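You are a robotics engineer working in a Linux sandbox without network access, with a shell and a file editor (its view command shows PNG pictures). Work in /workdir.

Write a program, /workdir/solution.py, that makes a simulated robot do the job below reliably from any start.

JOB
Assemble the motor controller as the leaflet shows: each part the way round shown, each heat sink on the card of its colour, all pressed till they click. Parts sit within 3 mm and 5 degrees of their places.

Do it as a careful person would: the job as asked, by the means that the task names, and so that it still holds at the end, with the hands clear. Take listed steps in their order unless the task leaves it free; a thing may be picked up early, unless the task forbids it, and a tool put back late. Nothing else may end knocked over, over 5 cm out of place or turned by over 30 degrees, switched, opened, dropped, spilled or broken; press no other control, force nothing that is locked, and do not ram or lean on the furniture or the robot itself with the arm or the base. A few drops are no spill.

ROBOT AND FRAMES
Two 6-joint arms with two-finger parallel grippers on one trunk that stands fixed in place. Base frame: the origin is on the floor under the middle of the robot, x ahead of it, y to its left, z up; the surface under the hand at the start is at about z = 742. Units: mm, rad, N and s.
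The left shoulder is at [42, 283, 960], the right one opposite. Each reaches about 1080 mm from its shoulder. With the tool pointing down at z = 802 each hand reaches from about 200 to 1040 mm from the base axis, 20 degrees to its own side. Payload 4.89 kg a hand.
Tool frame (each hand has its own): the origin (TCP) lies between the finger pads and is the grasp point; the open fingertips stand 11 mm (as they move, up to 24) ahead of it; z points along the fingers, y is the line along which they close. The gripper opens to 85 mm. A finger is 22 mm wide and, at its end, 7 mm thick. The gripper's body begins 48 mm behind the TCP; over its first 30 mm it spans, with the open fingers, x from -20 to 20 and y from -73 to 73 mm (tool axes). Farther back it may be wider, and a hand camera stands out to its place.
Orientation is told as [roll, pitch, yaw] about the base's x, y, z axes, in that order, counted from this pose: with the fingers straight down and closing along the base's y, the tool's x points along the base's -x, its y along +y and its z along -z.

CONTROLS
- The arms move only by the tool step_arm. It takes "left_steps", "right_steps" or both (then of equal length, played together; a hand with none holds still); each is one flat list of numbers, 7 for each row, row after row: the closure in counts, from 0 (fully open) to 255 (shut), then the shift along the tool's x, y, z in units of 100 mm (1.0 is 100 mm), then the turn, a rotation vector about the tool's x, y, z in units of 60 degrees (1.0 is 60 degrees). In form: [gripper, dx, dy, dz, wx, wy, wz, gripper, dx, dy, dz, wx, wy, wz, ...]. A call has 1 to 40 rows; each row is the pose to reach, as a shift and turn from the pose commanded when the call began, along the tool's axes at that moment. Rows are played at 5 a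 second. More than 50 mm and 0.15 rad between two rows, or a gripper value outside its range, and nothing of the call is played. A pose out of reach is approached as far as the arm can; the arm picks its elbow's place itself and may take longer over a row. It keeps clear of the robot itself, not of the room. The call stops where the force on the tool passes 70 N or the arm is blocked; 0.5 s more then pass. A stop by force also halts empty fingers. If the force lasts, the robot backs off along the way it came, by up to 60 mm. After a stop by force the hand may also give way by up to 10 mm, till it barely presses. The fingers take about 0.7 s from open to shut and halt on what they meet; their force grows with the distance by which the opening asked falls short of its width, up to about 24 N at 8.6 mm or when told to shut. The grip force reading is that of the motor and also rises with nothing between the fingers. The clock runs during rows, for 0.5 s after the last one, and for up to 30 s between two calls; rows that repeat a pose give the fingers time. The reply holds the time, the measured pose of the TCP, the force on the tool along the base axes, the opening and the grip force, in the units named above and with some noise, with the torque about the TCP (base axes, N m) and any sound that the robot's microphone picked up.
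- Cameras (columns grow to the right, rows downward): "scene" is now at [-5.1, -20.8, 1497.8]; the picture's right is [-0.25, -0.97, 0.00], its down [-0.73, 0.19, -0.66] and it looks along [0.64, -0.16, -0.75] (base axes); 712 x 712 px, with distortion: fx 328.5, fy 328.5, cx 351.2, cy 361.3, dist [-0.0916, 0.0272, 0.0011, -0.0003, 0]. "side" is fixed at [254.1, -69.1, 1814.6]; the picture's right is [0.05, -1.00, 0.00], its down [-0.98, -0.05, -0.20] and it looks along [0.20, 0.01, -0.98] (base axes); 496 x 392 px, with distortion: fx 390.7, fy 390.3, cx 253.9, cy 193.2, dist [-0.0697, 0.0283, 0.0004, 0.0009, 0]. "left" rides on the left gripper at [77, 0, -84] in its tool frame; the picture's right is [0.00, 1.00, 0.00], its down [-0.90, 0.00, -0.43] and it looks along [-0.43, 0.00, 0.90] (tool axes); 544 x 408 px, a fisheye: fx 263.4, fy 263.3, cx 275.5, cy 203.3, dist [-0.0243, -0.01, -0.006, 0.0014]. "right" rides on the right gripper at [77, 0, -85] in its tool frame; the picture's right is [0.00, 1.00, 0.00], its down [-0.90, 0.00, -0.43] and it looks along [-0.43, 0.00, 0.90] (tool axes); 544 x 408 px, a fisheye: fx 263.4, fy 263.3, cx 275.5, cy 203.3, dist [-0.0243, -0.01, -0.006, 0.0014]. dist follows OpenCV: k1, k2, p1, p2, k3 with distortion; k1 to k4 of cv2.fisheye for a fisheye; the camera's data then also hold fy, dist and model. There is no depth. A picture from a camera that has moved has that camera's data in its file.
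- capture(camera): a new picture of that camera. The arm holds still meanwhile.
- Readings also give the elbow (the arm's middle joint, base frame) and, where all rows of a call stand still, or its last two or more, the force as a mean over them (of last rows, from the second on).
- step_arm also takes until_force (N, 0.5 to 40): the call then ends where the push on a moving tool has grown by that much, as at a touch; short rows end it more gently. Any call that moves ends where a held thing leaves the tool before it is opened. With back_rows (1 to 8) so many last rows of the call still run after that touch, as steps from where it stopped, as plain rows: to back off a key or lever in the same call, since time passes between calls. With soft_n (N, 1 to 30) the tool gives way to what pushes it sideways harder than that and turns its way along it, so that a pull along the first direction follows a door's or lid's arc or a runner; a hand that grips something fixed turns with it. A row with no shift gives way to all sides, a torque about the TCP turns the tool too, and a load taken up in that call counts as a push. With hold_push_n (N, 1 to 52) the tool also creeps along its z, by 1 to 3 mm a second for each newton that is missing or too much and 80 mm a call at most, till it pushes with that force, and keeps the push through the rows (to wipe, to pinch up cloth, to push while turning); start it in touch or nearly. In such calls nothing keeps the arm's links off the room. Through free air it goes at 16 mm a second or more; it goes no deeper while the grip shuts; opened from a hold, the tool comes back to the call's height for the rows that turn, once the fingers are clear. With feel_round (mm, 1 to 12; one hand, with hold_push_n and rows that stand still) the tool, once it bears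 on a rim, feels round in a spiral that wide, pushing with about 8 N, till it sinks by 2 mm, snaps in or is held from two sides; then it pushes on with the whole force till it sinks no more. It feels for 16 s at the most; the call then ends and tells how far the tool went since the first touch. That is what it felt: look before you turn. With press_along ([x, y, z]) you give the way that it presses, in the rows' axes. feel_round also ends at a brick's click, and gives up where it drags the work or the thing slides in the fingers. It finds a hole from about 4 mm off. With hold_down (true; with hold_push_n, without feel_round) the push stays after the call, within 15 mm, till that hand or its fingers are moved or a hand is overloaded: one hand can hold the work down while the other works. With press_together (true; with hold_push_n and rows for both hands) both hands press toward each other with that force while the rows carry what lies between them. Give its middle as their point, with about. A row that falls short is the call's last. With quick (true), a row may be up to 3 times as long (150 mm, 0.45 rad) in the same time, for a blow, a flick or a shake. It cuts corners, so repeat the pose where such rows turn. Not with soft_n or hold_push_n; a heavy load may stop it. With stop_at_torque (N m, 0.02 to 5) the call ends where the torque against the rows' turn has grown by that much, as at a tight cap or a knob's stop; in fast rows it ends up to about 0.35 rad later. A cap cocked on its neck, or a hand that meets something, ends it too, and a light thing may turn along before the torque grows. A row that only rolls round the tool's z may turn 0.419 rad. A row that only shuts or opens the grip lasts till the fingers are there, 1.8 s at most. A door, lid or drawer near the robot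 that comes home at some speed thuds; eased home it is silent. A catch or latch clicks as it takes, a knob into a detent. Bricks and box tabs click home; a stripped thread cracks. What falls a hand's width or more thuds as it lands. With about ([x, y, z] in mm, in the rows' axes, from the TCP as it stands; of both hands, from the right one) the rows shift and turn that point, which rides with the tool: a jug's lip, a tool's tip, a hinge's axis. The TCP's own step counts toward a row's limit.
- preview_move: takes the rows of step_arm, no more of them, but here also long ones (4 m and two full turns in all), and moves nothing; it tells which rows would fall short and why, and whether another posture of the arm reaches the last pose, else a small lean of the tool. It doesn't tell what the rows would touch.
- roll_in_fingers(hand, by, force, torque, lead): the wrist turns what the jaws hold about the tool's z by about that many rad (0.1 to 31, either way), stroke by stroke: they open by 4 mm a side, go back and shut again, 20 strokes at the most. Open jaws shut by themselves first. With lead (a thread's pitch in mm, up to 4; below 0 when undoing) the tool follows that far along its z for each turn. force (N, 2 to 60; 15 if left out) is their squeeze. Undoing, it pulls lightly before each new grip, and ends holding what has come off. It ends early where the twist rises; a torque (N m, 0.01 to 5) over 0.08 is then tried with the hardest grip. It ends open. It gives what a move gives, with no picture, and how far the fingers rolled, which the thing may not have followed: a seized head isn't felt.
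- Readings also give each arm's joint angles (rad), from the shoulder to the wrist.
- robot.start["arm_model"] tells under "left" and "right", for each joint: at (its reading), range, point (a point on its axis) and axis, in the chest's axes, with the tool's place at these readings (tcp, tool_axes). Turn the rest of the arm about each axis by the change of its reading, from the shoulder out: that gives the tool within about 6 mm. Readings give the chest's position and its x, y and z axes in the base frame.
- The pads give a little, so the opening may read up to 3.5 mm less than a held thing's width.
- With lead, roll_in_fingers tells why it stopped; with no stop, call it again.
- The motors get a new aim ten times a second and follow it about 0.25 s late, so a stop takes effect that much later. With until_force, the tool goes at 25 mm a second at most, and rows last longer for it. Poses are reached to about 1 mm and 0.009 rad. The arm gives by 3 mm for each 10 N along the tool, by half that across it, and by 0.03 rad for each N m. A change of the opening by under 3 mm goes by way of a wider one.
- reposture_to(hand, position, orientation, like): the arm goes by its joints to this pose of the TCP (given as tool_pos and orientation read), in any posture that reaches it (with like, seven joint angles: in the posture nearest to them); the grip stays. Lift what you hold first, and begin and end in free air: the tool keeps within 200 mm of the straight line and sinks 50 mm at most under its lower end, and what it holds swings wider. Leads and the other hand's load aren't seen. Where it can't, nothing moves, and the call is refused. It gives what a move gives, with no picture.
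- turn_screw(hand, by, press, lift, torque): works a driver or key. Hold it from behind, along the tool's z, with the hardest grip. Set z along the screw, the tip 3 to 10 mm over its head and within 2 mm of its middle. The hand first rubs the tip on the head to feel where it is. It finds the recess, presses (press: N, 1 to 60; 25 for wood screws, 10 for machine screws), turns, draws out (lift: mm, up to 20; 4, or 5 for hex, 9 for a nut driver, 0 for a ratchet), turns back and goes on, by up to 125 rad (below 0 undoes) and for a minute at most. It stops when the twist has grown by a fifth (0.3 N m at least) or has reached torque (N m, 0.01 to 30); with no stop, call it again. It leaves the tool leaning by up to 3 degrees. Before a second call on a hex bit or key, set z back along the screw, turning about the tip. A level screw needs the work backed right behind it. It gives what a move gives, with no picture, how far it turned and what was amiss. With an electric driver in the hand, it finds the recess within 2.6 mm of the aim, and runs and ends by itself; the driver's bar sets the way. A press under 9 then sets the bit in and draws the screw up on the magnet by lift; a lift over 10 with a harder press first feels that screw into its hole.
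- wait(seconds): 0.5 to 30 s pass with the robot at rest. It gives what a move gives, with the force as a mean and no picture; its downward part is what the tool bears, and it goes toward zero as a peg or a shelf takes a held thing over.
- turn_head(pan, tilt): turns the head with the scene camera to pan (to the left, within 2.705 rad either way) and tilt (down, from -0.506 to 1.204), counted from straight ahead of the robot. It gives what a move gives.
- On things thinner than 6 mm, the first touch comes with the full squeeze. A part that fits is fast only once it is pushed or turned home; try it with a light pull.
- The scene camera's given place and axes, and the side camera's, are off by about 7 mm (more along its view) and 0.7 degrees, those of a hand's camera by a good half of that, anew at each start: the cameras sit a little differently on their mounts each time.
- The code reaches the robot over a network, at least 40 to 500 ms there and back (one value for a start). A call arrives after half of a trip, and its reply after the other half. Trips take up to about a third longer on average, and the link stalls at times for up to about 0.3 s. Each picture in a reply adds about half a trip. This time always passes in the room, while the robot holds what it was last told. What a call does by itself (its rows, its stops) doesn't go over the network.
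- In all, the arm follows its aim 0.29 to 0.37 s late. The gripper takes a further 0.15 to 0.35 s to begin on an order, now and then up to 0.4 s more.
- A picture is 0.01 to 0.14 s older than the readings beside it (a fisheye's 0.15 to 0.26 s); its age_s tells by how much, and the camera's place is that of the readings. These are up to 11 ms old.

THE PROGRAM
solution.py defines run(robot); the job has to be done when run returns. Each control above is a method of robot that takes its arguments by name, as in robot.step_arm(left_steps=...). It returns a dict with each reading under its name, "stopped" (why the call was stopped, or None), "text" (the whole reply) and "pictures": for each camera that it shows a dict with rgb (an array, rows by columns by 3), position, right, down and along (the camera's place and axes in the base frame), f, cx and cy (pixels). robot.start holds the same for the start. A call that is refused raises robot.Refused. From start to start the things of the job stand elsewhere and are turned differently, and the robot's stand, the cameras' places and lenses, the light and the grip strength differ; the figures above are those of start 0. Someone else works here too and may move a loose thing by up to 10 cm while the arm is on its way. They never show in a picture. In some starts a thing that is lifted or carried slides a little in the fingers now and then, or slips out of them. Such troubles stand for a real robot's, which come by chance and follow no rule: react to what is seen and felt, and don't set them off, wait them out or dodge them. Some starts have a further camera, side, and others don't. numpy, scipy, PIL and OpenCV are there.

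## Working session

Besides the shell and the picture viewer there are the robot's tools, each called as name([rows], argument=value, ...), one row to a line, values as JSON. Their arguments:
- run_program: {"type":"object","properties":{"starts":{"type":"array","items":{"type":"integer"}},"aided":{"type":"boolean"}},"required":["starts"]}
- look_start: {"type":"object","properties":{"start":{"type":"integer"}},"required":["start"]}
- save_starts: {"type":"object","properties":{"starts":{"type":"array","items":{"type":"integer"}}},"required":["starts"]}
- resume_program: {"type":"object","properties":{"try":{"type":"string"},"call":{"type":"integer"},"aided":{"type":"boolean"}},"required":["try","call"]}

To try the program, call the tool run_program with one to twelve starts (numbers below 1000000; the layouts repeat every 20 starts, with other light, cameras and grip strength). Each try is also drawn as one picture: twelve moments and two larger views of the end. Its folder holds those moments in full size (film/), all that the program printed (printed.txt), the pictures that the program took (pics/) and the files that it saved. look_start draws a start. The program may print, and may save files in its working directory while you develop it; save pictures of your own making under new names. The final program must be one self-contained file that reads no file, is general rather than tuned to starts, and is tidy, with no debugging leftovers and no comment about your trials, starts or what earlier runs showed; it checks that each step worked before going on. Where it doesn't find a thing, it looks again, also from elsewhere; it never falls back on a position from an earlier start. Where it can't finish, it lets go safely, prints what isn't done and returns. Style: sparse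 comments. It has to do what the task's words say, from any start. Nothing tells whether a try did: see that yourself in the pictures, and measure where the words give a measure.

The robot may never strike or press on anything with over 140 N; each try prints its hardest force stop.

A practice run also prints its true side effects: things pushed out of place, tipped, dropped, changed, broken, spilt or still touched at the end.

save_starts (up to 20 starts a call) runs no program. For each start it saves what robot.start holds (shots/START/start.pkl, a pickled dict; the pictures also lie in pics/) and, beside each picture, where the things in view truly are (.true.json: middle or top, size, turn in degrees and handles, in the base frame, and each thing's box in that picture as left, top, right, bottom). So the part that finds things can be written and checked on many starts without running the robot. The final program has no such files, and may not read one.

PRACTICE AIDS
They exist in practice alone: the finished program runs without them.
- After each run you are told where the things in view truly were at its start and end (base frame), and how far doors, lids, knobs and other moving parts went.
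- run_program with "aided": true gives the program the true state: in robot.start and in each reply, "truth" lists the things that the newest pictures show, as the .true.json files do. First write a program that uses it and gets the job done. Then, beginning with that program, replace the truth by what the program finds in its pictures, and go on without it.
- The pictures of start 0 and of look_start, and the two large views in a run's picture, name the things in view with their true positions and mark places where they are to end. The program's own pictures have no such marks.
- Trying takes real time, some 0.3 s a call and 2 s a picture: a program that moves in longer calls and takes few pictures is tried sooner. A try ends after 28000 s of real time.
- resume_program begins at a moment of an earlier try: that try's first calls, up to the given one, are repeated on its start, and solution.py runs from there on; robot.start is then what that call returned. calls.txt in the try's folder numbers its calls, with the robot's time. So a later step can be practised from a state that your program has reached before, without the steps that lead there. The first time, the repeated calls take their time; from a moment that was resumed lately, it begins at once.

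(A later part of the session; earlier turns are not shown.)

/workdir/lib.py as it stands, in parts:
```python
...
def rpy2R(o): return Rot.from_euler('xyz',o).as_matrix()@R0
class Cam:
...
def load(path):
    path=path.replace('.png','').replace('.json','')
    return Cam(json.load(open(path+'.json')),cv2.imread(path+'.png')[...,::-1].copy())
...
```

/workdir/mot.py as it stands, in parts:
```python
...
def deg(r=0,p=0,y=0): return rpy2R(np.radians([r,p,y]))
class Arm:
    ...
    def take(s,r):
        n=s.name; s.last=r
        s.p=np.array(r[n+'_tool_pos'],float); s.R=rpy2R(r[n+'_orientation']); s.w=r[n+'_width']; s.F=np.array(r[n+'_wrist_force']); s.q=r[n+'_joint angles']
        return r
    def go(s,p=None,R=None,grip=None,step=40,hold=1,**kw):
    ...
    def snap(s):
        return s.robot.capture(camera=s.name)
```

View /workdir/v/a.png

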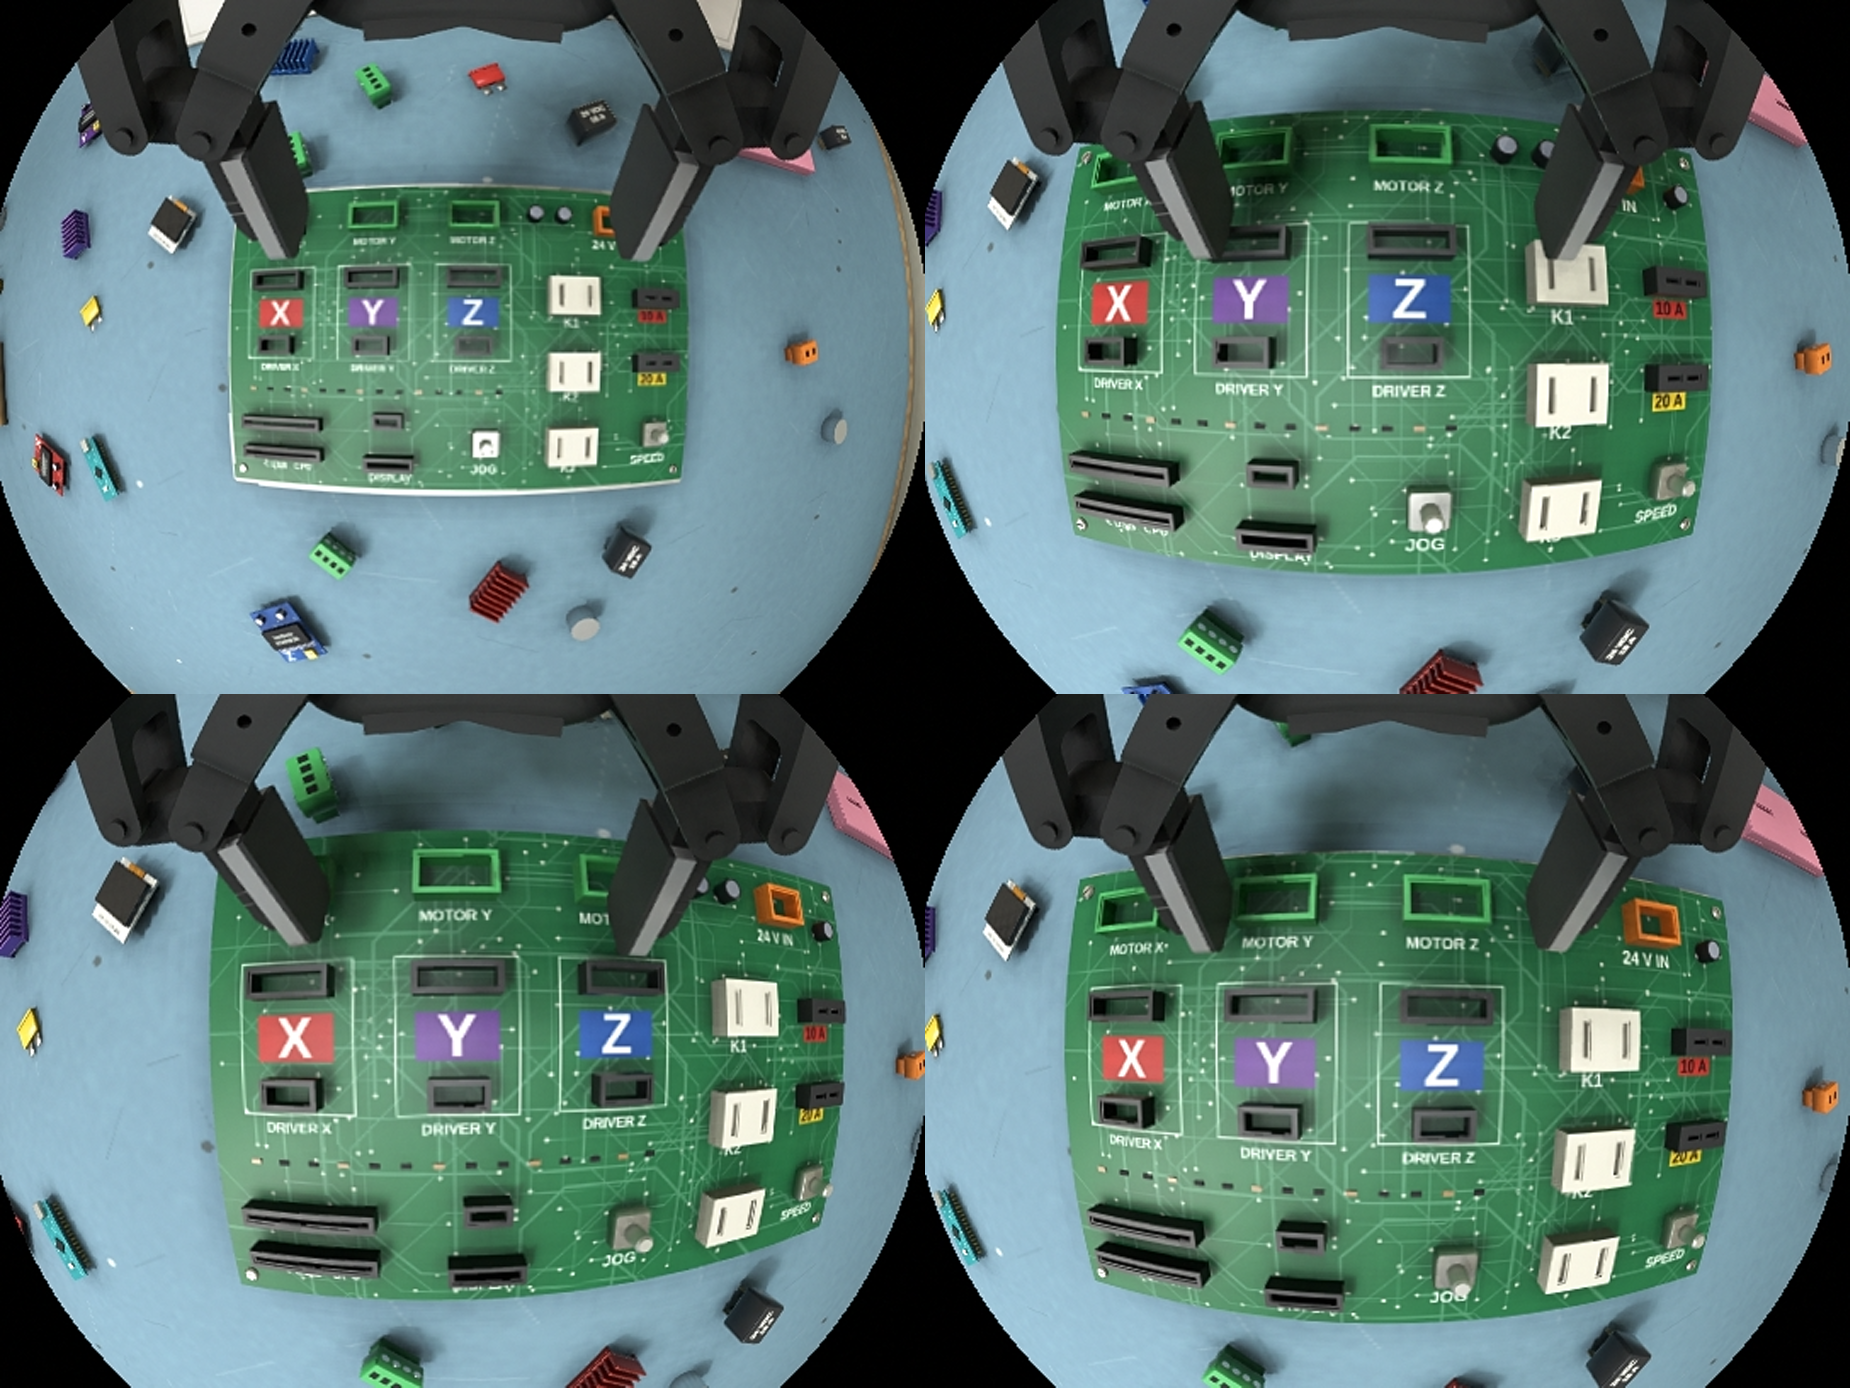

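View /workdir/v/b.png

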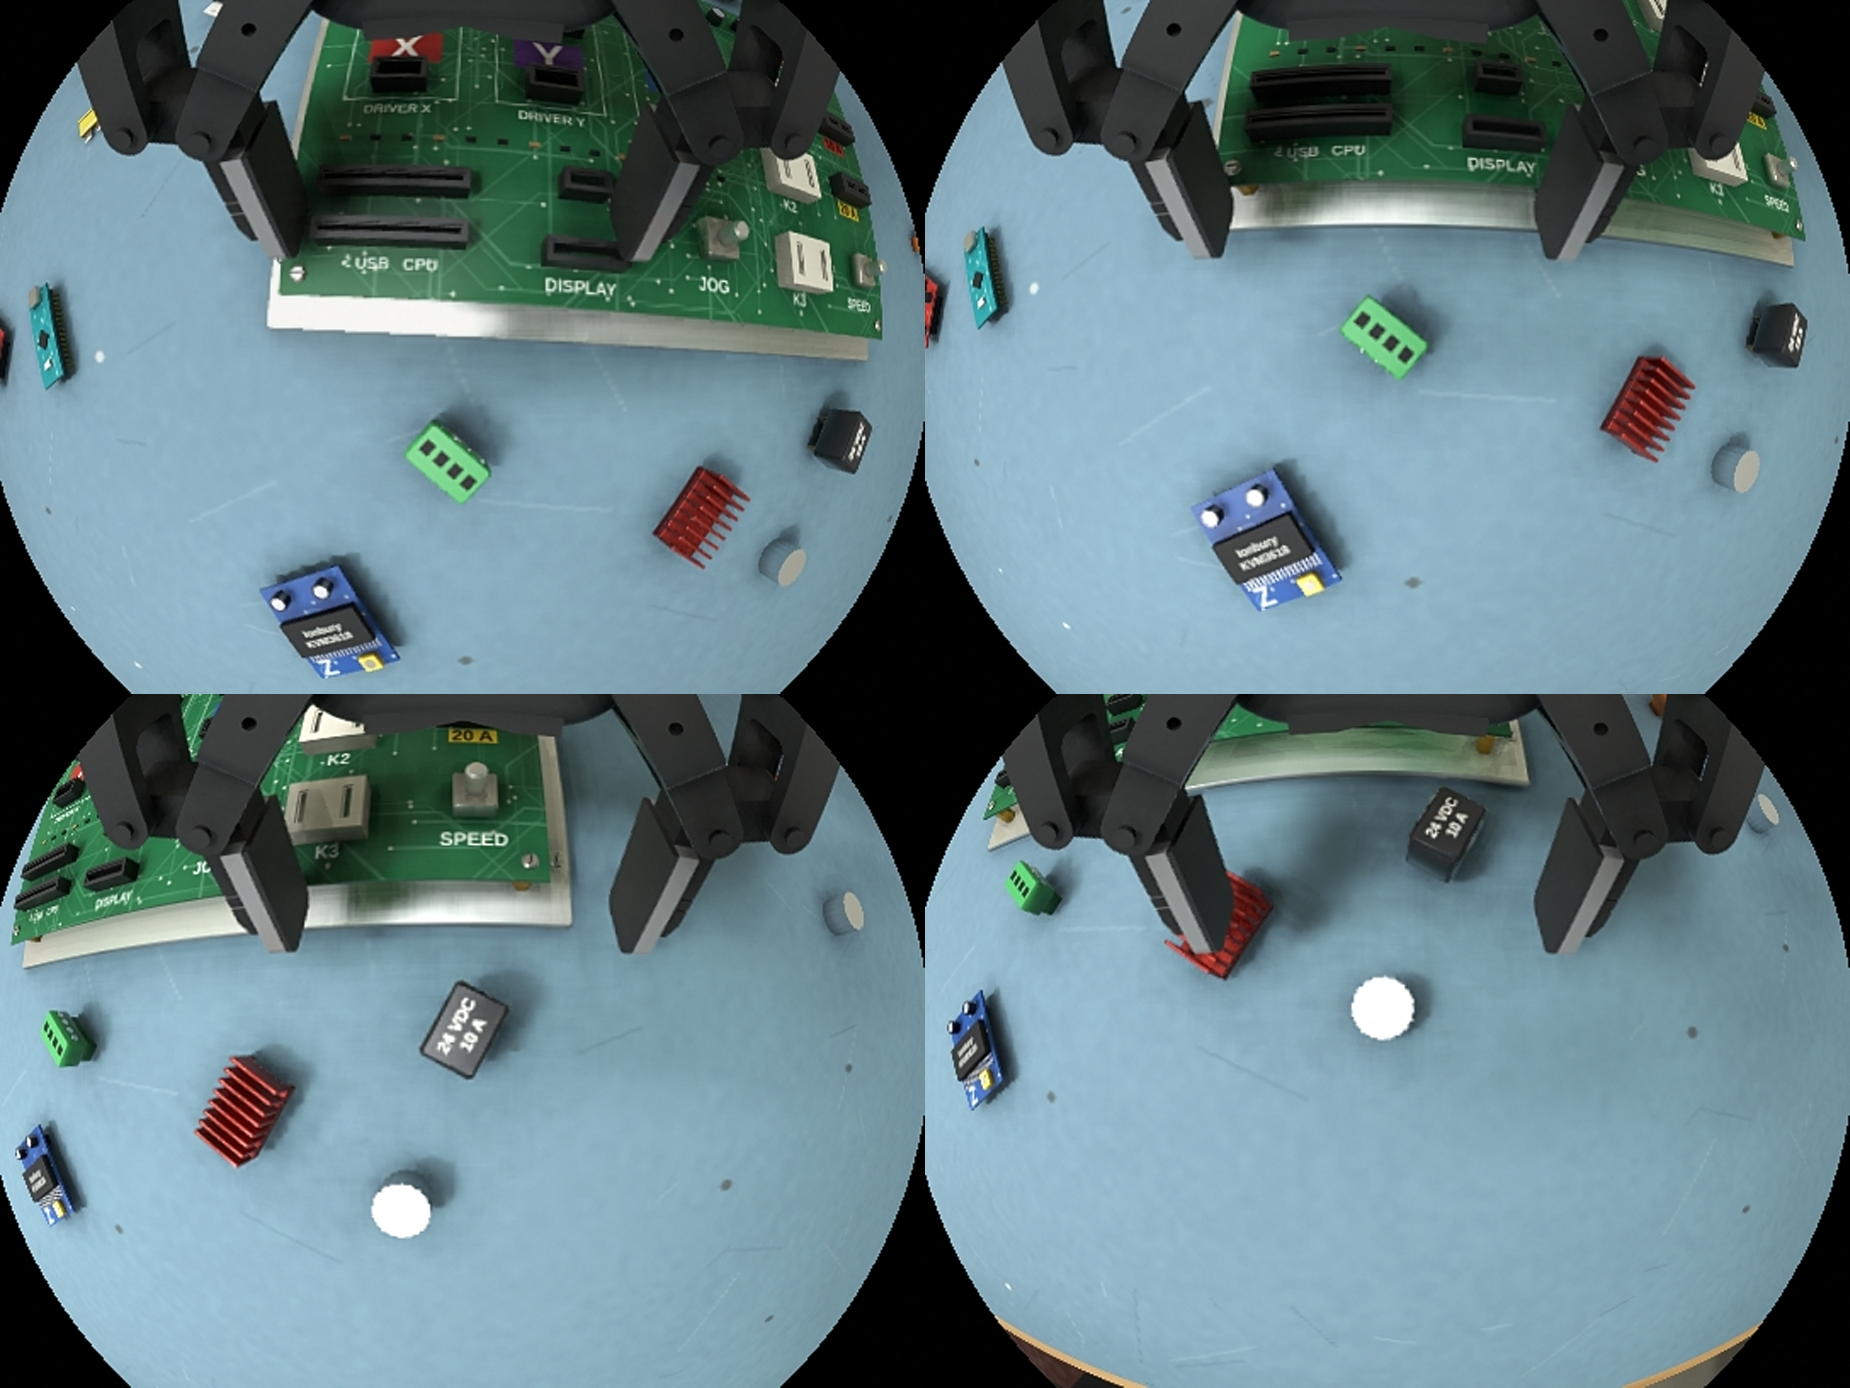

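```bash
cd /workdir; cat mot.py > solution.py; cat >> solution.py <<'E'
import pickle
LOG=[]
def shot(A,tag,B=None):
    r=A.snap(); A.take(r)
    d=dict(tag=tag,hand=A.name,pic=r['pictures'][A.name],r={k:v for k,v in r.items() if k not in('pictures',)})
    LOG.append(d)
def look(A,t,dist,yaw,pitch):
    R=deg(0,pitch,yaw); al=R@np.array([-.431,0,.902])
    c=np.array(t)-al*dist; p=c-R@np.array([77,0,-85.])
    assert p[2]>=812,p
    r=A.go(p,R,hold=2)
    if r['stopped']: print('STOP',r['stopped'])
def run(robot):
    A=Arm(robot,'right'); L=Arm(robot,'left')
    L.go(L.p+[-50,200,0])
    for yaw,pitch,d in ((0,0,230),(0,25,230),(60,10,220),(120,10,220),(160,25,220),(90,25,200),(0,-10,260),(-60,10,220),(-120,10,220),(-90,25,200)):
        look(A,[565,-148,760],d,yaw,pitch); shot(A,'cal')
    for u,v in ((-70,35),(0,35),(75,35),(75,-35),(0,-35),(-70,-35)):
        look(A,[565+v,-148-u,760],170,0,25); shot(A,'board')
    A.go([450,-380,850],deg())
    for g in (0,60,120,160,200,230,255):
        A.go([450,-380,780],deg(),grip=g,hold=4); shot(A,'grip%d'%g)
        r=A.go([450,-380,745],until_force=4,step=3); print(g,A.w,A.p,A.F,r['stopped'])
        r=A.take(robot.wait(seconds=0.5)); print('   ',A.p,A.F)
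        A.go([450,-380,780],deg())
    A.go([450,-380,950],deg(),grip=0)
    A.go([400,-550,1000],deg())
    for yaw,pitch,d in ((0,0,230),(0,25,230),(-60,10,220),(-120,10,220),(60,10,220)):
        look(L,[565,-120,760],d,yaw,pitch); shot(L,'cal')
    L.go([500,200,1000],deg())
    pickle.dump(LOG,open('log.pkl','wb'))
E
```

```text
(no output)
```

run_program(starts=[0])

```text
start 0: the program crashed; ended at 5 s after 3 calls; force stops 0; side effects: none; picture: runs/003_start0/film.png
truly, at the start (base frame, mm): red driver card middle [466.0, 174.0, 750.0], turned 159.0 degrees; red heat sink middle [421.0, -173.0, 750.0], turned -33.0 degrees; purple driver card middle [744.0, 144.0, 750.0], turned -69.0 degrees; purple heat sink middle [641.0, 131.0, 750.0], turned 22.0 degrees; blue driver card middle [377.0, -42.0, 750.0], turned -62.0 degrees; blue heat sink middle [745.0, -42.0, 750.0], turned 82.0 degrees; green terminal block middle [445.0, -81.0, 752.0], turned 51.0 degrees; green terminal block middle [666.0, -59.0, 752.0], turned -160.0 degrees; green terminal block middle [710.0, -100.0, 752.0], turned 30.0 degrees; orange terminal block middle [558.0, -371.0, 752.0], turned 103.0 degrees; black relay middle [727.0, -447.0, 756.0], turned -72.0 degrees; black relay middle [447.0, -243.0, 756.0], turned -28.0 degrees; black relay middle [684.0, -222.0, 756.0], turned -63.0 degrees; red blade fuse middle [720.0, -167.0, 744.0], turned 115.0 degrees; yellow blade fuse middle [582.0, 105.0, 744.0], turned 123.0 degrees; processor module middle [475.0, 100.0, 749.0], turned -152.0 degrees
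truly, at the end (base frame, mm): red driver card middle [466.0, 174.0, 750.0], turned 159.0 degrees; red heat sink middle [421.0, -173.0, 750.0], turned -33.0 degrees; purple driver card middle [744.0, 144.0, 750.0], turned -69.0 degrees; purple heat sink middle [641.0, 131.0, 750.0], turned 22.0 degrees; blue driver card middle [377.0, -42.0, 750.0], turned -62.0 degrees; blue heat sink middle [745.0, -42.0, 750.0], turned 82.0 degrees; green terminal block middle [445.0, -81.0, 752.0], turned 51.0 degrees; green terminal block middle [666.0, -59.0, 752.0], turned -160.0 degrees; green terminal block middle [710.0, -100.0, 752.0], turned 30.0 degrees; orange terminal block middle [558.0, -371.0, 752.0], turned 103.0 degrees; black relay middle [727.0, -447.0, 756.0], turned -72.0 degrees; black relay middle [447.0, -243.0, 756.0], turned -28.0 degrees; black relay middle [684.0, -222.0, 756.0], turned -63.0 degrees; red blade fuse middle [720.0, -167.0, 744.0], turned 115.0 degrees; yellow blade fuse middle [582.0, 105.0, 744.0], turned 123.0 degrees; processor module middle [475.0, 100.0, 749.0], turned -152.0 degrees
Traceback (most recent call last):
  File "solution.py", line 42, in run
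    look(A,[565,-148,760],d,yaw,pitch); shot(A,'cal')
                                        ~~~~^^^^^^^^^
  File "solution.py", line 29, in shot
    r=A.snap(); A.take(r)
                ~~~~~~^^^
  File "solution.py", line 11, in take
    s.p=np.array(r[n+'_tool_pos'],float); s.R=rpy2R(r[n+'_orientation']); s.w=r[n+'_width']; s.F=np.array(r[n+'_wrist_force']); s.q=r[n+'_joint angles']
                 ~^^^^^^^^^^^^^^^
KeyError: 'right_tool_pos'
```

```bash
cd /workdir; ls runs runs/003*; cat runs/003*/printed.txt
```

```text
runs:
002_start0
003_start0

runs/003_start0:
calls.txt
film
film.png
pics
printed.txt
solution.py
Traceback (most recent call last):
  File "solution.py", line 42, in run
    look(A,[565,-148,760],d,yaw,pitch); shot(A,'cal')
                                        ~~~~^^^^^^^^^
  File "solution.py", line 29, in shot
    r=A.snap(); A.take(r)
                ~~~~~~^^^
  File "solution.py", line 11, in take
    s.p=np.array(r[n+'_tool_pos'],float); s.R=rpy2R(r[n+'_orientation']); s.w=r[n+'_width']; s.F=np.array(r[n+'_wrist_force']); s.q=r[n+'_joint angles']
                 ~^^^^^^^^^^^^^^^
KeyError: 'right_tool_pos'
```

```bash
cd /workdir; sed -i 's/r=A.snap(); A.take(r)/r=A.snap()/; s/r={k:v for k,v in r.items() if k not in(.pictures.,)})/r={k:v for k,v in r.items() if k!="pictures"},last={k:v for k,v in A.last.items() if k!="pictures"})/' solution.py; grep -n "def shot" -A4 solution.py
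```

```text
28:def shot(A,tag,B=None):
29-    r=A.snap()
30-    d=dict(tag=tag,hand=A.name,pic=r['pictures'][A.name],r={k:v for k,v in r.items() if k!="pictures"},last={k:v for k,v in A.last.items() if k!="pictures"})
31-    LOG.append(d)
32-def look(A,t,dist,yaw,pitch):
```

run_program(starts=[0], aided=true)

```text
start 0: the program ran to its end; ended at 130 s after 82 calls; force stops 0; side effects: pressed on wallx- with the arm or base; picture: runs/004_start0/film.png
truly, at the start (base frame, mm): red driver card middle [466.0, 174.0, 750.0], turned 159.0 degrees; red heat sink middle [421.0, -173.0, 750.0], turned -33.0 degrees; purple driver card middle [744.0, 144.0, 750.0], turned -69.0 degrees; purple heat sink middle [641.0, 131.0, 750.0], turned 22.0 degrees; blue driver card middle [377.0, -42.0, 750.0], turned -62.0 degrees; blue heat sink middle [745.0, -42.0, 750.0], turned 82.0 degrees; green terminal block middle [445.0, -81.0, 752.0], turned 51.0 degrees; green terminal block middle [666.0, -59.0, 752.0], turned -160.0 degrees; green terminal block middle [710.0, -100.0, 752.0], turned 30.0 degrees; orange terminal block middle [558.0, -371.0, 752.0], turned 103.0 degrees; black relay middle [727.0, -447.0, 756.0], turned -72.0 degrees; black relay middle [447.0, -243.0, 756.0], turned -28.0 degrees; black relay middle [684.0, -222.0, 756.0], turned -63.0 degrees; red blade fuse middle [720.0, -167.0, 744.0], turned 115.0 degrees; yellow blade fuse middle [582.0, 105.0, 744.0], turned 123.0 degrees; processor module middle [475.0, 100.0, 749.0], turned -152.0 degrees
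truly, at the end (base frame, mm): red driver card middle [466.0, 174.0, 750.0], turned 159.0 degrees; red heat sink middle [421.0, -173.0, 750.0], turned -33.0 degrees; purple driver card middle [744.0, 144.0, 750.0], turned -69.0 degrees; purple heat sink middle [641.0, 131.0, 750.0], turned 22.0 degrees; blue driver card middle [377.0, -42.0, 750.0], turned -62.0 degrees; blue heat sink middle [745.0, -42.0, 750.0], turned 82.0 degrees; green terminal block middle [445.0, -81.0, 752.0], turned 51.0 degrees; green terminal block middle [666.0, -59.0, 752.0], turned -160.0 degrees; green terminal block middle [710.0, -100.0, 752.0], turned 30.0 degrees; orange terminal block middle [558.0, -371.0, 752.0], turned 103.0 degrees; black relay middle [727.0, -447.0, 756.0], turned -72.0 degrees; black relay middle [447.0, -243.0, 756.0], turned -28.0 degrees; black relay middle [684.0, -222.0, 756.0], turned -63.0 degrees; red blade fuse middle [720.0, -167.0, 744.0], turned 115.0 degrees; yellow blade fuse middle [582.0, 105.0, 744.0], turned 123.0 degrees; processor module middle [475.0, 100.0, 749.0], turned -152.0 degrees
0 85.1 [ 450.5 -380.   752.9] [-0.1  0.6  1.3] stopped in row 11 (right hand): the force on the tool changed by as much as was asked; the commanded pose now lies on the row's line, as far along as the tool got
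    [ 450.5 -379.9  752.9] [-0.4 -0.9  0.3]
60 64.9 [ 450.  -379.   759.7] [0.  1.2 0.5] stopped in row 9 (right hand): the force on the tool changed by as much as was asked; the commanded pose now lies on the row's line, as far along as the tool got
    [ 449.9 -379.   759.7] [1.1 0.5 1.4]
120 45.5 [ 449.2 -380.1  763.7] [ 0.2 -0.2  1.1] stopped in row 8 (right hand): the force on the tool changed by as much as was asked; the commanded pose now lies on the row's line, as far along as the tool got
    [ 449.2 -380.1  763.7] [-0.4 -0.5  1.1]
160 32.4 [ 450.6 -379.6  765.3] [0.3 0.1 1.4] stopped in row 7 (right hand): the force on the tool changed by as much as was asked; the commanded pose now lies on the row's line, as far along as the tool got
    [ 450.6 -379.6  765.3] [0.  0.5 0.3]
200 18.4 [ 450.4 -380.1  766.3] [ 0.1 -0.5  0.1] stopped in row 7 (right hand): the force on the tool changed by as much as was asked; the commanded pose now lies on the row's line, as far along as the tool got
    [ 450.4 -380.1  766.3] [0.6 0.7 0.7]
230 8.8 [ 450.  -380.1  766.3] [0.1 0.2 0.7] stopped in row 7 (right hand): the force on the tool changed by as much as was asked; the commanded pose now lies on the row's line, as far along as the tool got
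    [ 449.9 -380.   766.3] [-0.6 -0.8  0.7]
255 0.2 [ 450.  -379.9  766. ] [0.7 0.  1.4] stopped in row 8 (right hand): the force on the tool changed by as much as was asked; the commanded pose now lies on the row's line, as far along as the tool got
    [ 449.9 -379.9  766. ] [ 0.  -0.5 -0.4]
```

```bash
cd /workdir; ls runs runs/004*; cat runs/004*/printed.txt
```

```text
runs:
002_start0
003_start0
004_start0

runs/004_start0:
calls.txt
film
film.png
log.pkl
pics
printed.txt
solution.py
0 85.1 [ 450.5 -380.   752.9] [-0.1  0.6  1.3] stopped in row 11 (right hand): the force on the tool changed by as much as was asked; the commanded pose now lies on the row's line, as far along as the tool got
    [ 450.5 -379.9  752.9] [-0.4 -0.9  0.3]
60 64.9 [ 450.  -379.   759.7] [0.  1.2 0.5] stopped in row 9 (right hand): the force on the tool changed by as much as was asked; the commanded pose now lies on the row's line, as far along as the tool got
    [ 449.9 -379.   759.7] [1.1 0.5 1.4]
120 45.5 [ 449.2 -380.1  763.7] [ 0.2 -0.2  1.1] stopped in row 8 (right hand): the force on the tool changed by as much as was asked; the commanded pose now lies on the row's line, as far along as the tool got
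    [ 449.2 -380.1  763.7] [-0.4 -0.5  1.1]
160 32.4 [ 450.6 -379.6  765.3] [0.3 0.1 1.4] stopped in row 7 (right hand): the force on the tool changed by as much as was asked; the commanded pose now lies on the row's line, as far along as the tool got
    [ 450.6 -379.6  765.3] [0.  0.5 0.3]
200 18.4 [ 450.4 -380.1  766.3] [ 0.1 -0.5  0.1] stopped in row 7 (right hand): the force on the tool changed by as much as was asked; the commanded pose now lies on the row's line, as far along as the tool got
    [ 450.4 -380.1  766.3] [0.6 0.7 0.7]
230 8.8 [ 450.  -380.1  766.3] [0.1 0.2 0.7] stopped in row 7 (right hand): the force on the tool changed by as much as was asked; the commanded pose now lies on the row's line, as far along as the tool got
    [ 449.9 -380.   766.3] [-0.6 -0.8  0.7]
255 0.2 [ 450.  -379.9  766. ] [0.7 0.  1.4] stopped in row 8 (right hand): the force on the tool changed by as much as was asked; the commanded pose now lies on the row's line, as far along as the tool got
    [ 449.9 -379.9  766. ] [ 0.  -0.5 -0.4]
```

```bash
cd /workdir; cat runs/004*/calls.txt | tr '\n' ';'; python3 - <<'E'
import pickle
L=pickle.load(open('runs/004_start0/log.pkl','rb'))
for d in L:
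    l=d['last']; h=d['hand']
    print(d['tag'],h,l['time'],l[h+'_tool_pos'],l[h+'_orientation'],l[h+'_joint angles'],l['right_elbow'],l['left_elbow'],l['stopped'])
print(L[0]['r'])
E
```

```text
1 2.2 s step_arm;2 4.7 s step_arm;3 4.9 s capture;4 7.1 s step_arm;5 7.4 s capture;6 10.4 s step_arm;7 10.7 s capture;8 13.7 s step_arm;9 14.0 s capture;10 16.6 s step_arm;11 16.9 s capture;12 20.1 s step_arm;13 20.4 s capture;14 24.2 s step_arm;15 24.5 s capture;16 27.5 s step_arm;17 27.8 s capture;18 30.8 s step_arm;19 31.1 s capture;20 33.5 s step_arm;21 33.8 s capture;22 37.6 s step_arm;23 37.9 s capture;24 39.7 s step_arm;25 40.0 s capture;26 41.8 s step_arm;27 42.1 s capture;28 43.9 s step_arm;29 44.1 s capture;30 46.0 s step_arm;31 46.2 s capture;32 48.1 s step_arm;33 48.4 s capture;34 51.4 s step_arm;35 53.5 s step_arm;36 53.7 s capture;37 56.9 s step_arm;38 58.2 s wait;39 59.5 s step_arm;40 61.3 s step_arm;41 61.6 s capture;42 64.4 s step_arm;43 65.6 s wait;44 66.9 s step_arm;45 68.8 s step_arm;46 69.0 s capture;47 71.5 s step_arm;48 72.8 s wait;49 74.0 s step_arm;50 75.9 s step_arm;51 76.2 s capture;52 78.5 s step_arm;53 79.8 s wait;54 81.1 s step_arm;55 83.0 s step_arm;56 83.2 s capture;57 85.7 s step_arm;58 87.0 s wait;59 88.2 s step_arm;60 90.1 s step_arm;61 90.4 s capture;62 92.7 s step_arm;63 94.0 s wait;64 95.3 s step_arm;65 97.2 s step_arm;66 97.5 s capture;67 99.9 s step_arm;68 101.2 s wait;69 102.4 s step_arm;70 104.5 s step_arm;71 107.3 s step_arm;72 111.6 s step_arm;73 111.9 s capture;74 114.1 s step_arm;75 114.3 s capture;76 117.4 s step_arm;77 117.6 s capture;78 120.6 s step_arm;79 120.9 s capture;80 126.9 s step_arm;81 127.2 s capture;82 130.3 s step_arm;cal right 4.7 [542.4, -148.5, 882.1] [0.0, 0.0, 0.0] [0.267, 0.305, 0.0, 1.929, 2.234, 1.571, 0.267]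 [180.4, -376.6, 1363.1] [17.2, 400.5, 1383.0] None
cal right 7.1 [596.6, -147.8, 881.0] [-0.002, 0.44, 0.0] [0.209, 0.595, 0.0, 1.424, 1.588, 1.485, 0.188] [291.3, -363.7, 1313.7] [17.2, 400.5, 1383.0] None
cal right 10.4 [566.3, -145.5, 875.0] [-0.002, 0.175, 1.043] [0.312, 0.422, 0.0, 1.747, 2.042, 1.688, -0.723] [225.1, -358.1, 1348.0] [17.2, 400.5, 1383.0] None
cal right 13.7 [564.1, -146.0, 874.4] [-0.002, 0.175, 2.093] [0.335, 0.37, 0.0, 1.881, 2.286, 1.742, -1.761] [201.9, -363.0, 1355.9] [17.2, 400.5, 1383.0] None
cal right 16.6 [535.8, -138.0, 870.8] [0.002, 0.435, 2.796] [0.421, 0.323, 0.0, 2.138, 2.782, 1.869, -2.424] [180.6, -357.5, 1363.4] [17.2, 400.5, 1383.0] None
cal right 20.1 [564.1, -115.4, 849.5] [-0.004, 0.435, 1.573] [0.471, 0.545, 0.0, 1.665, 2.007, 1.957, -1.061] [253.5, -315.7, 1323.2] [17.2, 400.5, 1383.0] None
cal right 24.2 [505.0, -148.4, 902.0] [0.003, -0.178, -0.005] [0.314, 0.168, 0.0, 2.115, 2.452, 1.623, 0.314] [127.5, -390.8, 1377.9] [17.2, 400.5, 1383.0] None
cal right 27.5 [565.8, -149.6, 874.6] [-0.007, 0.176, -1.046] [0.183, 0.363, 0.0, 1.859, 2.155, 1.407, 1.222] [208.9, -385.0, 1360.1] [17.2, 400.5, 1383.0] None
cal right 30.8 [563.7, -149.7, 874.5] [0.002, 0.178, -2.092] [0.199, 0.309, 0.0, 2.0, 2.429, 1.438, 2.299] [184.6, -390.2, 1364.3] [17.2, 400.5, 1383.0] None
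cal right 33.5 [565.2, -179.9, 849.9] [-0.005, 0.437, -1.578] [0.007, 0.346, 0.0, 2.061, 2.409, 1.134, 1.585] [202.6, -412.9, 1360.4] [17.2, 400.5, 1383.0] None
board right 37.6 [632.7, -77.5, 820.4] [-0.002, 0.437, 0.0] [0.291, 0.796, 0.0, 1.243, 1.618, 1.45, 0.265] [350.5, -327.0, 1256.3] [17.2, 400.5, 1383.0] None
board right 39.7 [631.9, -148.1, 821.3] [0.0, 0.437, 0.0] [0.199, 0.73, 0.0, 1.36, 1.662, 1.489, 0.18] [335.9, -357.1, 1275.5] [17.2, 400.5, 1383.0] None
board right 41.8 [632.2, -224.0, 819.7] [0.0, 0.437, 0.0] [0.091, 0.681, 0.0, 1.454, 1.698, 1.532, 0.084] [326.1, -389.9, 1290.4] [17.2, 400.5, 1383.0] None
board right 43.9 [561.4, -223.4, 820.0] [-0.002, 0.431, 0.0] [0.103, 0.546, 0.0, 1.691, 1.806, 1.529, 0.094] [277.1, -391.7, 1323.3] [17.2, 400.5, 1383.0] None
board right 46.0 [562.2, -147.4, 820.7] [0.005, 0.438, 0.003] [0.22, 0.602, 0.0, 1.593, 1.766, 1.475, 0.195] [293.1, -361.3, 1311.0] [17.2, 400.5, 1383.0] None
board right 48.1 [562.8, -78.4, 820.8] [0.003, 0.438, 0.003] [0.319, 0.665, 0.0, 1.485, 1.731, 1.435, 0.288] [310.1, -330.2, 1294.5] [17.2, 400.5, 1383.0] None
grip0 right 53.5 [449.7, -379.1, 780.4] [-0.004, -0.001, -0.002] [-0.243, 0.227, 0.0, 2.459, 2.688, 1.574, -0.241] [156.3, -433.9, 1373.0] [17.2, 400.5, 1383.0] None
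grip60 right 61.3 [449.2, -380.2, 779.8] [0.005, -0.003, 0.007] [-0.251, 0.227, 0.0, 2.463, 2.691, 1.566, -0.258] [153.5, -435.2, 1376.7] [17.2, 400.5, 1383.0] None
grip120 right 68.8 [449.4, -380.4, 780.1] [-0.003, -0.001, -0.002] [-0.246, 0.227, 0.0, 2.461, 2.69, 1.574, -0.244] [152.2, -433.5, 1374.7] [17.2, 400.5, 1383.0] None
grip160 right 75.9 [449.6, -380.6, 779.9] [0.004, -0.004, 0.007] [-0.251, 0.227, 0.0, 2.463, 2.691, 1.566, -0.258] [152.6, -438.0, 1373.1] [17.2, 400.5, 1383.0] None
grip200 right 83.0 [449.4, -379.5, 779.6] [0.003, -0.003, -0.002] [-0.248, 0.227, 0.0, 2.463, 2.693, 1.566, -0.246] [156.1, -436.9, 1371.0] [17.2, 400.5, 1383.0] None
grip230 right 90.1 [450.1, -380.1, 779.9] [0.004, -0.004, -0.002] [-0.25, 0.227, 0.0, 2.461, 2.69, 1.566, -0.248] [156.0, -437.5, 1375.0] [17.2, 400.5, 1383.0] None
grip255 right 97.2 [450.0, -380.0, 779.8] [0.004, -0.002, -0.002] [-0.25, 0.227, 0.0, 2.459, 2.688, 1.566, -0.248] [154.9, -435.8, 1373.6] [17.2, 400.5, 1383.0] None
cal left 111.6 [542.8, -120.0, 881.7] [-0.002, -0.002, -0.002] [0.654, 0.656, 0.0, 1.372, 2.032, 1.571, 0.653] [-48.9, -348.4, 1363.1] [259.6, 255.6, 1296.4] None
cal left 114.1 [597.1, -120.3, 881.6] [0.004, 0.435, 0.0] [0.543, 0.956, 0.0, 0.785, 1.363, 1.354, 0.499] [-48.9, -348.4, 1363.1] [352.2, 235.3, 1206.4] None
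cal left 117.4 [565.9, -121.5, 874.8] [0.002, 0.175, -1.046] [0.66, 0.791, 0.0, 1.117, 1.747, 1.637, -0.38] [-48.9, -348.4, 1363.1] [294.8, 229.2, 1260.7] None
cal left 120.6 [563.7, -122.3, 875.0] [0.0, 0.174, -2.092] [0.696, 0.731, 0.0, 1.26, 1.96, 1.742, -1.393] [-48.9, -348.4, 1363.1] [272.5, 232.1, 1276.1] None
cal left 126.9 [566.0, -118.3, 874.4] [0.002, 0.178, 1.049] [0.574, 0.679, 0.0, 1.367, 2.053, 1.393, 1.623] [-48.9, -348.4, 1363.1] [279.7, 269.8, 1292.1] None
{'stopped': None, 'text': 'taken', 'taken': '', 'truth': [{'name': 'red driver card', 'centre': [466.0, 174.0, 750.0], 'size': [34.0, 44.0, 16.0], 'yaw': 159.0, 'tilt': 0, 'foot_top_z': [742.0, 758.0]}, {'name': 'red heat sink', 'centre': [421.0, -173.0, 750.0], 'size': [30.0, 20.0, 16.0], 'yaw': -33.0, 'tilt': 0, 'foot_top_z': [742.0, 758.0]}, {'name': 'purple driver card', 'centre': [744.0, 144.0, 750.0], 'size': [34.0, 44.0, 16.0], 'yaw': -69.0, 'tilt': 0, 'foot_top_z': [742.0, 758.0]}, {'name': 'purple heat sink', 'centre': [641.0, 131.0, 750.0], 'size': [30.0, 20.0, 16.0], 'yaw': 22.0, 'tilt': 0, 'foot_top_z': [742.0, 758.0]}, {'name': 'blue driver card', 'centre': [377.0, -42.0, 750.0], 'size': [34.0, 44.0, 16.0], 'yaw': -62.0, 'tilt': 0, 'foot_top_z': [742.0, 758.0]}, {'name': 'blue heat sink', 'centre': [745.0, -42.0, 750.0], 'size': [30.0, 20.0, 16.0], 'yaw': 82.0, 'tilt': 0, 'foot_top_z': [742.0, 758.0]}, {'name': 'green terminal block', 'centre': [445.0, -81.0, 752.0], 'size': [22.0, 13.0, 21.0], 'yaw': 51.0, 'tilt': 0, 'foot_top_z': [742.0, 763.0]}, {'name': 'green terminal block', 'centre': [666.0, -59.0, 752.0], 'size': [22.0, 13.0, 21.0], 'yaw': -160.0, 'tilt': 0, 'foot_top_z': [742.0, 763.0]}, {'name': 'green terminal block', 'centre': [710.0, -100.0, 752.0], 'size': [22.0, 13.0, 21.0],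 'yaw': 30.0, 'tilt': 0, 'foot_top_z': [742.0, 763.0]}, {'name': 'orange terminal block', 'centre': [558.0, -371.0, 752.0], 'size': [16.0, 13.0, 21.0], 'yaw': 103.0, 'tilt': 0, 'foot_top_z': [742.0, 763.0]}, {'name': 'black relay', 'centre': [727.0, -447.0, 756.0], 'size': [22.0, 16.0, 28.0], 'yaw': -72.0, 'tilt': 0, 'foot_top_z': [742.0, 770.0]}, {'name': 'black relay', 'centre': [447.0, -243.0, 756.0], 'size': [22.0, 16.0, 28.0], 'yaw': -28.0, 'tilt': 0, 'foot_top_z': [742.0, 770.0]}, {'name': 'black relay', 'centre': [684.0, -222.0, 756.0], 'size': [22.0, 16.0, 28.0], 'yaw': -63.0, 'tilt': 0, 'foot_top_z': [742.0, 770.0]}, {'name': 'red blade fuse', 'centre': [720.0, -167.0, 744.0], 'size': [19.0, 5.0, 19.0], 'yaw': 115.0, 'tilt': 87, 'foot_top_z': [741.0, 747.0]}, {'name': 'yellow blade fuse', 'centre': [582.0, 105.0, 744.0], 'size': [19.0, 5.0, 19.0], 'yaw': 123.0, 'tilt': 87, 'foot_top_z': [741.0, 747.0]}, {'name': 'processor module', 'centre': [475.0, 100.0, 749.0], 'size': [46.0, 18.0, 14.0], 'yaw': -152.0, 'tilt': 0, 'foot_top_z': [742.0, 756.0]}]}
```

View /workdir/runs/004_start0/film.png

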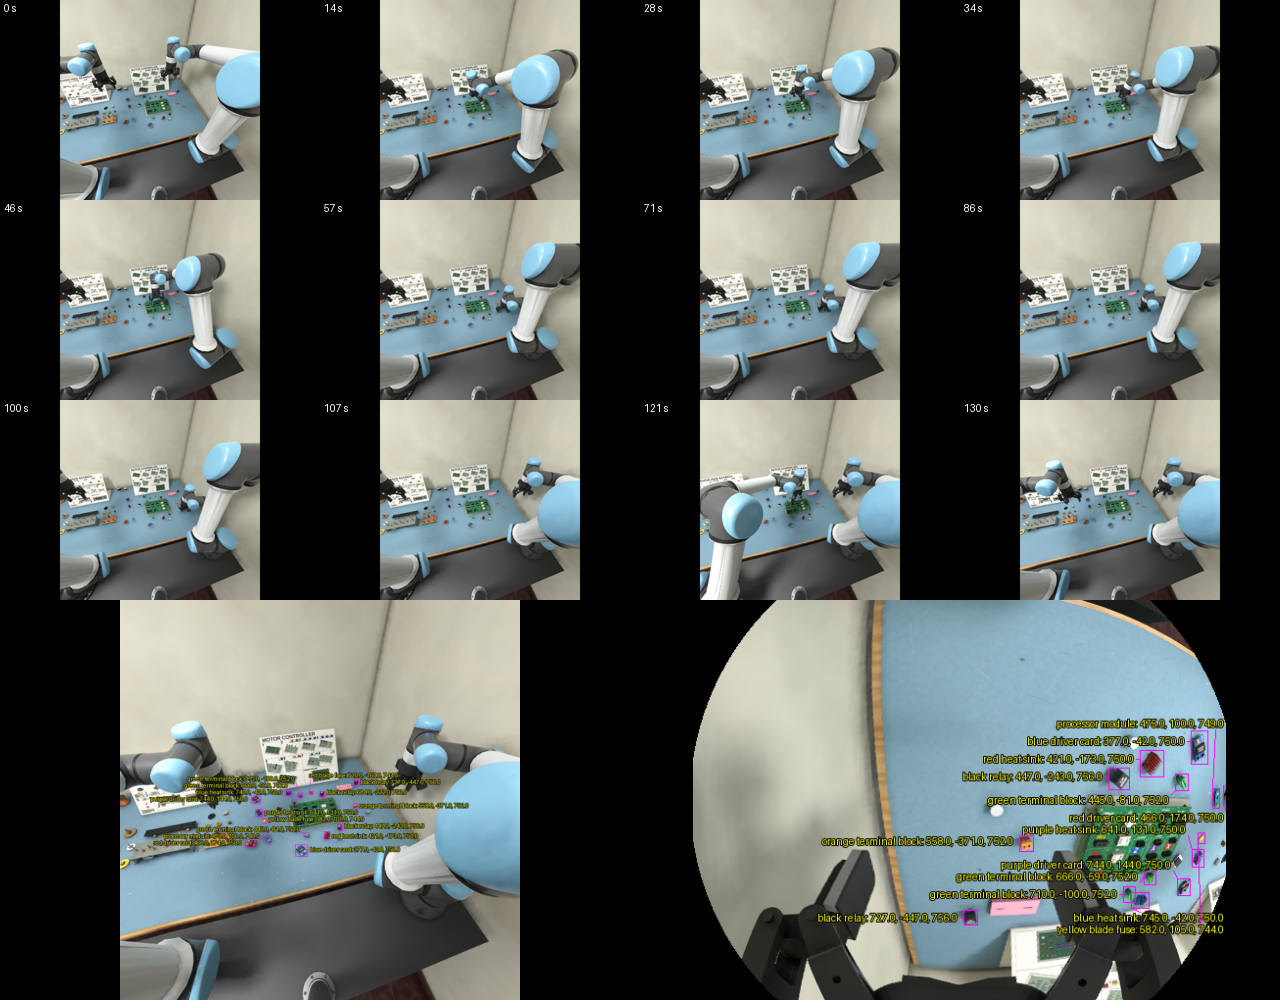

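```bash
cd /workdir; python3 - <<'E'
from lib import *
np.set_printoptions(precision=3,suppress=True,linewidth=200)
for s in range(0,20,2):
    st=pickle.load(open(f'shots/{s}/start.pkl','rb'))
    out=[]
    for h in ('left','right'):
        c=Cam(st['pictures'][h]); R=rpy2R(st[h+'_orientation']); p=np.array(st[h+'_tool_pos'])
        out+=[R.T@(c.pos-p),np.degrees(Rot.from_matrix(R.T@c.R).as_euler('zyx')),c.f,c.cx,c.cy]
    print(s,*out,c.dist, st['pictures']['scene']['rgb'].shape,c.rgb.shape)
L=pickle.load(open('runs/004_start0/log.pkl','rb'))
for d in L:
    h=d['hand'];l=d['last'];c=Cam(d['pic']);R=rpy2R(l[h+'_orientation']); p=np.array(l[h+'_tool_pos'])
    print(h,R.T@(c.pos-p),np.degrees(Rot.from_matrix(R.T@c.R).as_euler('zyx')),d['pic']['age_s'])
E
```

```text
0 [ 77.9  -0.5 -84.3] [ 89.978 -25.532  -0.06 ] 263.4 275.5 203.3 [ 77.2   0.3 -85. ] [ 89.999 -25.527  -0.057] 263.4 275.5 203.3 [-0.024 -0.01  -0.006  0.001] (712, 712, 3) (408, 544, 3)
2 [ 75.9   1.1 -84.4] [ 90.076 -25.425   0.093] 263.4 275.5 203.3 [ 76.5  -0.1 -84.7] [ 90.07  -25.435   0.094] 263.4 275.5 203.3 [-0.024 -0.01  -0.006  0.001] (712, 712, 3) (408, 544, 3)
4 [ 76.    0.6 -84.5] [ 90.026 -25.55    0.063] 263.4 275.5 203.3 [ 76.3  -0.3 -85.1] [ 90.012 -25.555   0.039] 263.4 275.5 203.3 [-0.024 -0.01  -0.006  0.001] (712, 712, 3) (408, 544, 3)
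6 [ 77.098   0.954 -84.4  ] [ 90.088 -25.481   0.07 ] 263.4 275.5 203.3 [ 76.7   0.4 -84.8] [ 89.984 -25.489  -0.016] 263.4 275.5 203.3 [-0.024 -0.01  -0.006  0.001] (712, 712, 3) (408, 544, 3)
8 [ 75.7  -0.7 -84.5] [ 90.027 -25.417   0.036] 263.4 275.5 203.3 [ 76.9  -0.3 -85.1] [ 90.025 -25.43    0.03 ] 263.4 275.5 203.3 [-0.024 -0.01  -0.006  0.001] (712, 712, 3) (408, 544, 3)
10 [ 77.5  -0.9 -84.4] [ 89.966 -25.602   0.104] 263.4 275.5 203.3 [ 77.3   0.  -84.9] [ 89.942 -25.614   0.101] 263.4 275.5 203.3 [-0.024 -0.01  -0.006  0.001] (712, 712, 3) (408, 544, 3)
12 [ 77.599   0.655 -84.7  ] [ 90.146 -25.504   0.089] 263.4 275.5 203.3 [ 76.8   0.3 -85. ] [ 90.029 -25.505  -0.005] 263.4 275.5 203.3 [-0.024 -0.01  -0.006  0.001] (712, 712, 3) (408, 544, 3)
14 [ 75.8   0.9 -84.7] [ 89.96  -25.486  -0.045] 263.4 275.5 203.3 [ 76.2  -0.2 -84.9] [ 89.964 -25.512  -0.051] 263.4 275.5 203.3 [-0.024 -0.01  -0.006  0.001] (712, 712, 3) (408, 544, 3)
16 [ 75.8  -1.  -84.5] [ 90.009 -25.494   0.054] 263.4 275.5 203.3 [ 76.8  -0.2 -84.9] [ 89.998 -25.499   0.03 ] 263.4 275.5 203.3 [-0.024 -0.01  -0.006  0.001] (712, 712, 3) (408, 544, 3)
18 [ 78.2   0.4 -84.6] [ 89.892 -25.461  -0.036] 263.4 275.5 203.3 [ 76.9   0.1 -84.7] [ 89.901 -25.476  -0.044] 263.4 275.5 203.3 [-0.024 -0.01  -0.006  0.001] (712, 712, 3) (408, 544, 3)
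right [ 76.9   0.2 -84.9] [ 90.008 -25.537  -0.056] 0.195
right [ 77.274   0.431 -84.318] [ 89.93  -25.542  -0.058] 0.214
right [ 76.873   0.308 -84.812] [ 90.018 -25.595  -0.01 ] 0.211
right [ 76.683  -0.058 -84.845] [ 90.05  -25.605   0.034] 0.194
right [ 76.742  -0.286 -85.085] [ 89.988 -25.492   0.092] 0.224
right [ 76.88    0.334 -85.243] [ 90.064 -25.605  -0.025] 0.208
right [ 77.206   0.599 -84.809] [ 90.055 -25.449  -0.015] 0.197
right [ 77.179   0.012 -84.9  ] [ 89.877 -25.429  -0.079] 0.204
right [ 77.095  -0.067 -84.79 ] [ 90.023 -25.424   0.021] 0.221
right [ 77.374  -0.171 -84.825] [ 89.983 -25.423  -0.044] 0.193
right [ 77.148   0.23  -84.821] [ 89.963 -25.565  -0.134] 0.202
right [ 77.051   0.6   -85.086] [ 89.976 -25.577  -0.003] 0.22
right [ 77.365   0.5   -85.05 ] [ 89.997 -25.56   -0.006] 0.204
right [ 76.792   0.231 -84.661] [ 90.008 -25.457  -0.108] 0.222
right [ 77.142   0.426 -84.784] [ 89.938 -25.505  -0.027] 0.203
right [ 77.451   0.157 -84.972] [ 89.946 -25.503  -0.17 ] 0.208
right [ 77.217   0.305 -84.979] [ 89.999 -25.519  -0.087] 0.199
right [ 77.25    0.067 -84.833] [ 90.018 -25.541  -0.045] 0.219
right [ 77.017   0.591 -84.979] [ 90.003 -25.518   0.005] 0.209
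right [ 76.962   0.282 -85.108] [ 90.012 -25.489  -0.041] 0.217
right [ 77.046   0.2   -84.831] [ 89.98  -25.537  -0.117] 0.216
right [ 76.959   0.187 -85.308] [ 90.001 -25.446  -0.047] 0.208
right [ 77.129   0.086 -85.255] [ 90.005 -25.505  -0.054] 0.213
left [ 77.632   0.175 -84.656] [ 90.015 -25.531  -0.05 ] 0.192
left [ 77.771  -0.165 -83.835] [ 89.958 -25.565  -0.043] 0.2
left [ 77.084  -0.788 -84.369] [ 89.947 -25.45   -0.047] 0.221
left [ 76.306  -0.707 -84.77 ] [ 90.029 -25.44    0.009] 0.208
left [ 77.765   0.836 -84.159] [ 90.058 -25.591   0.003] 0.211
```

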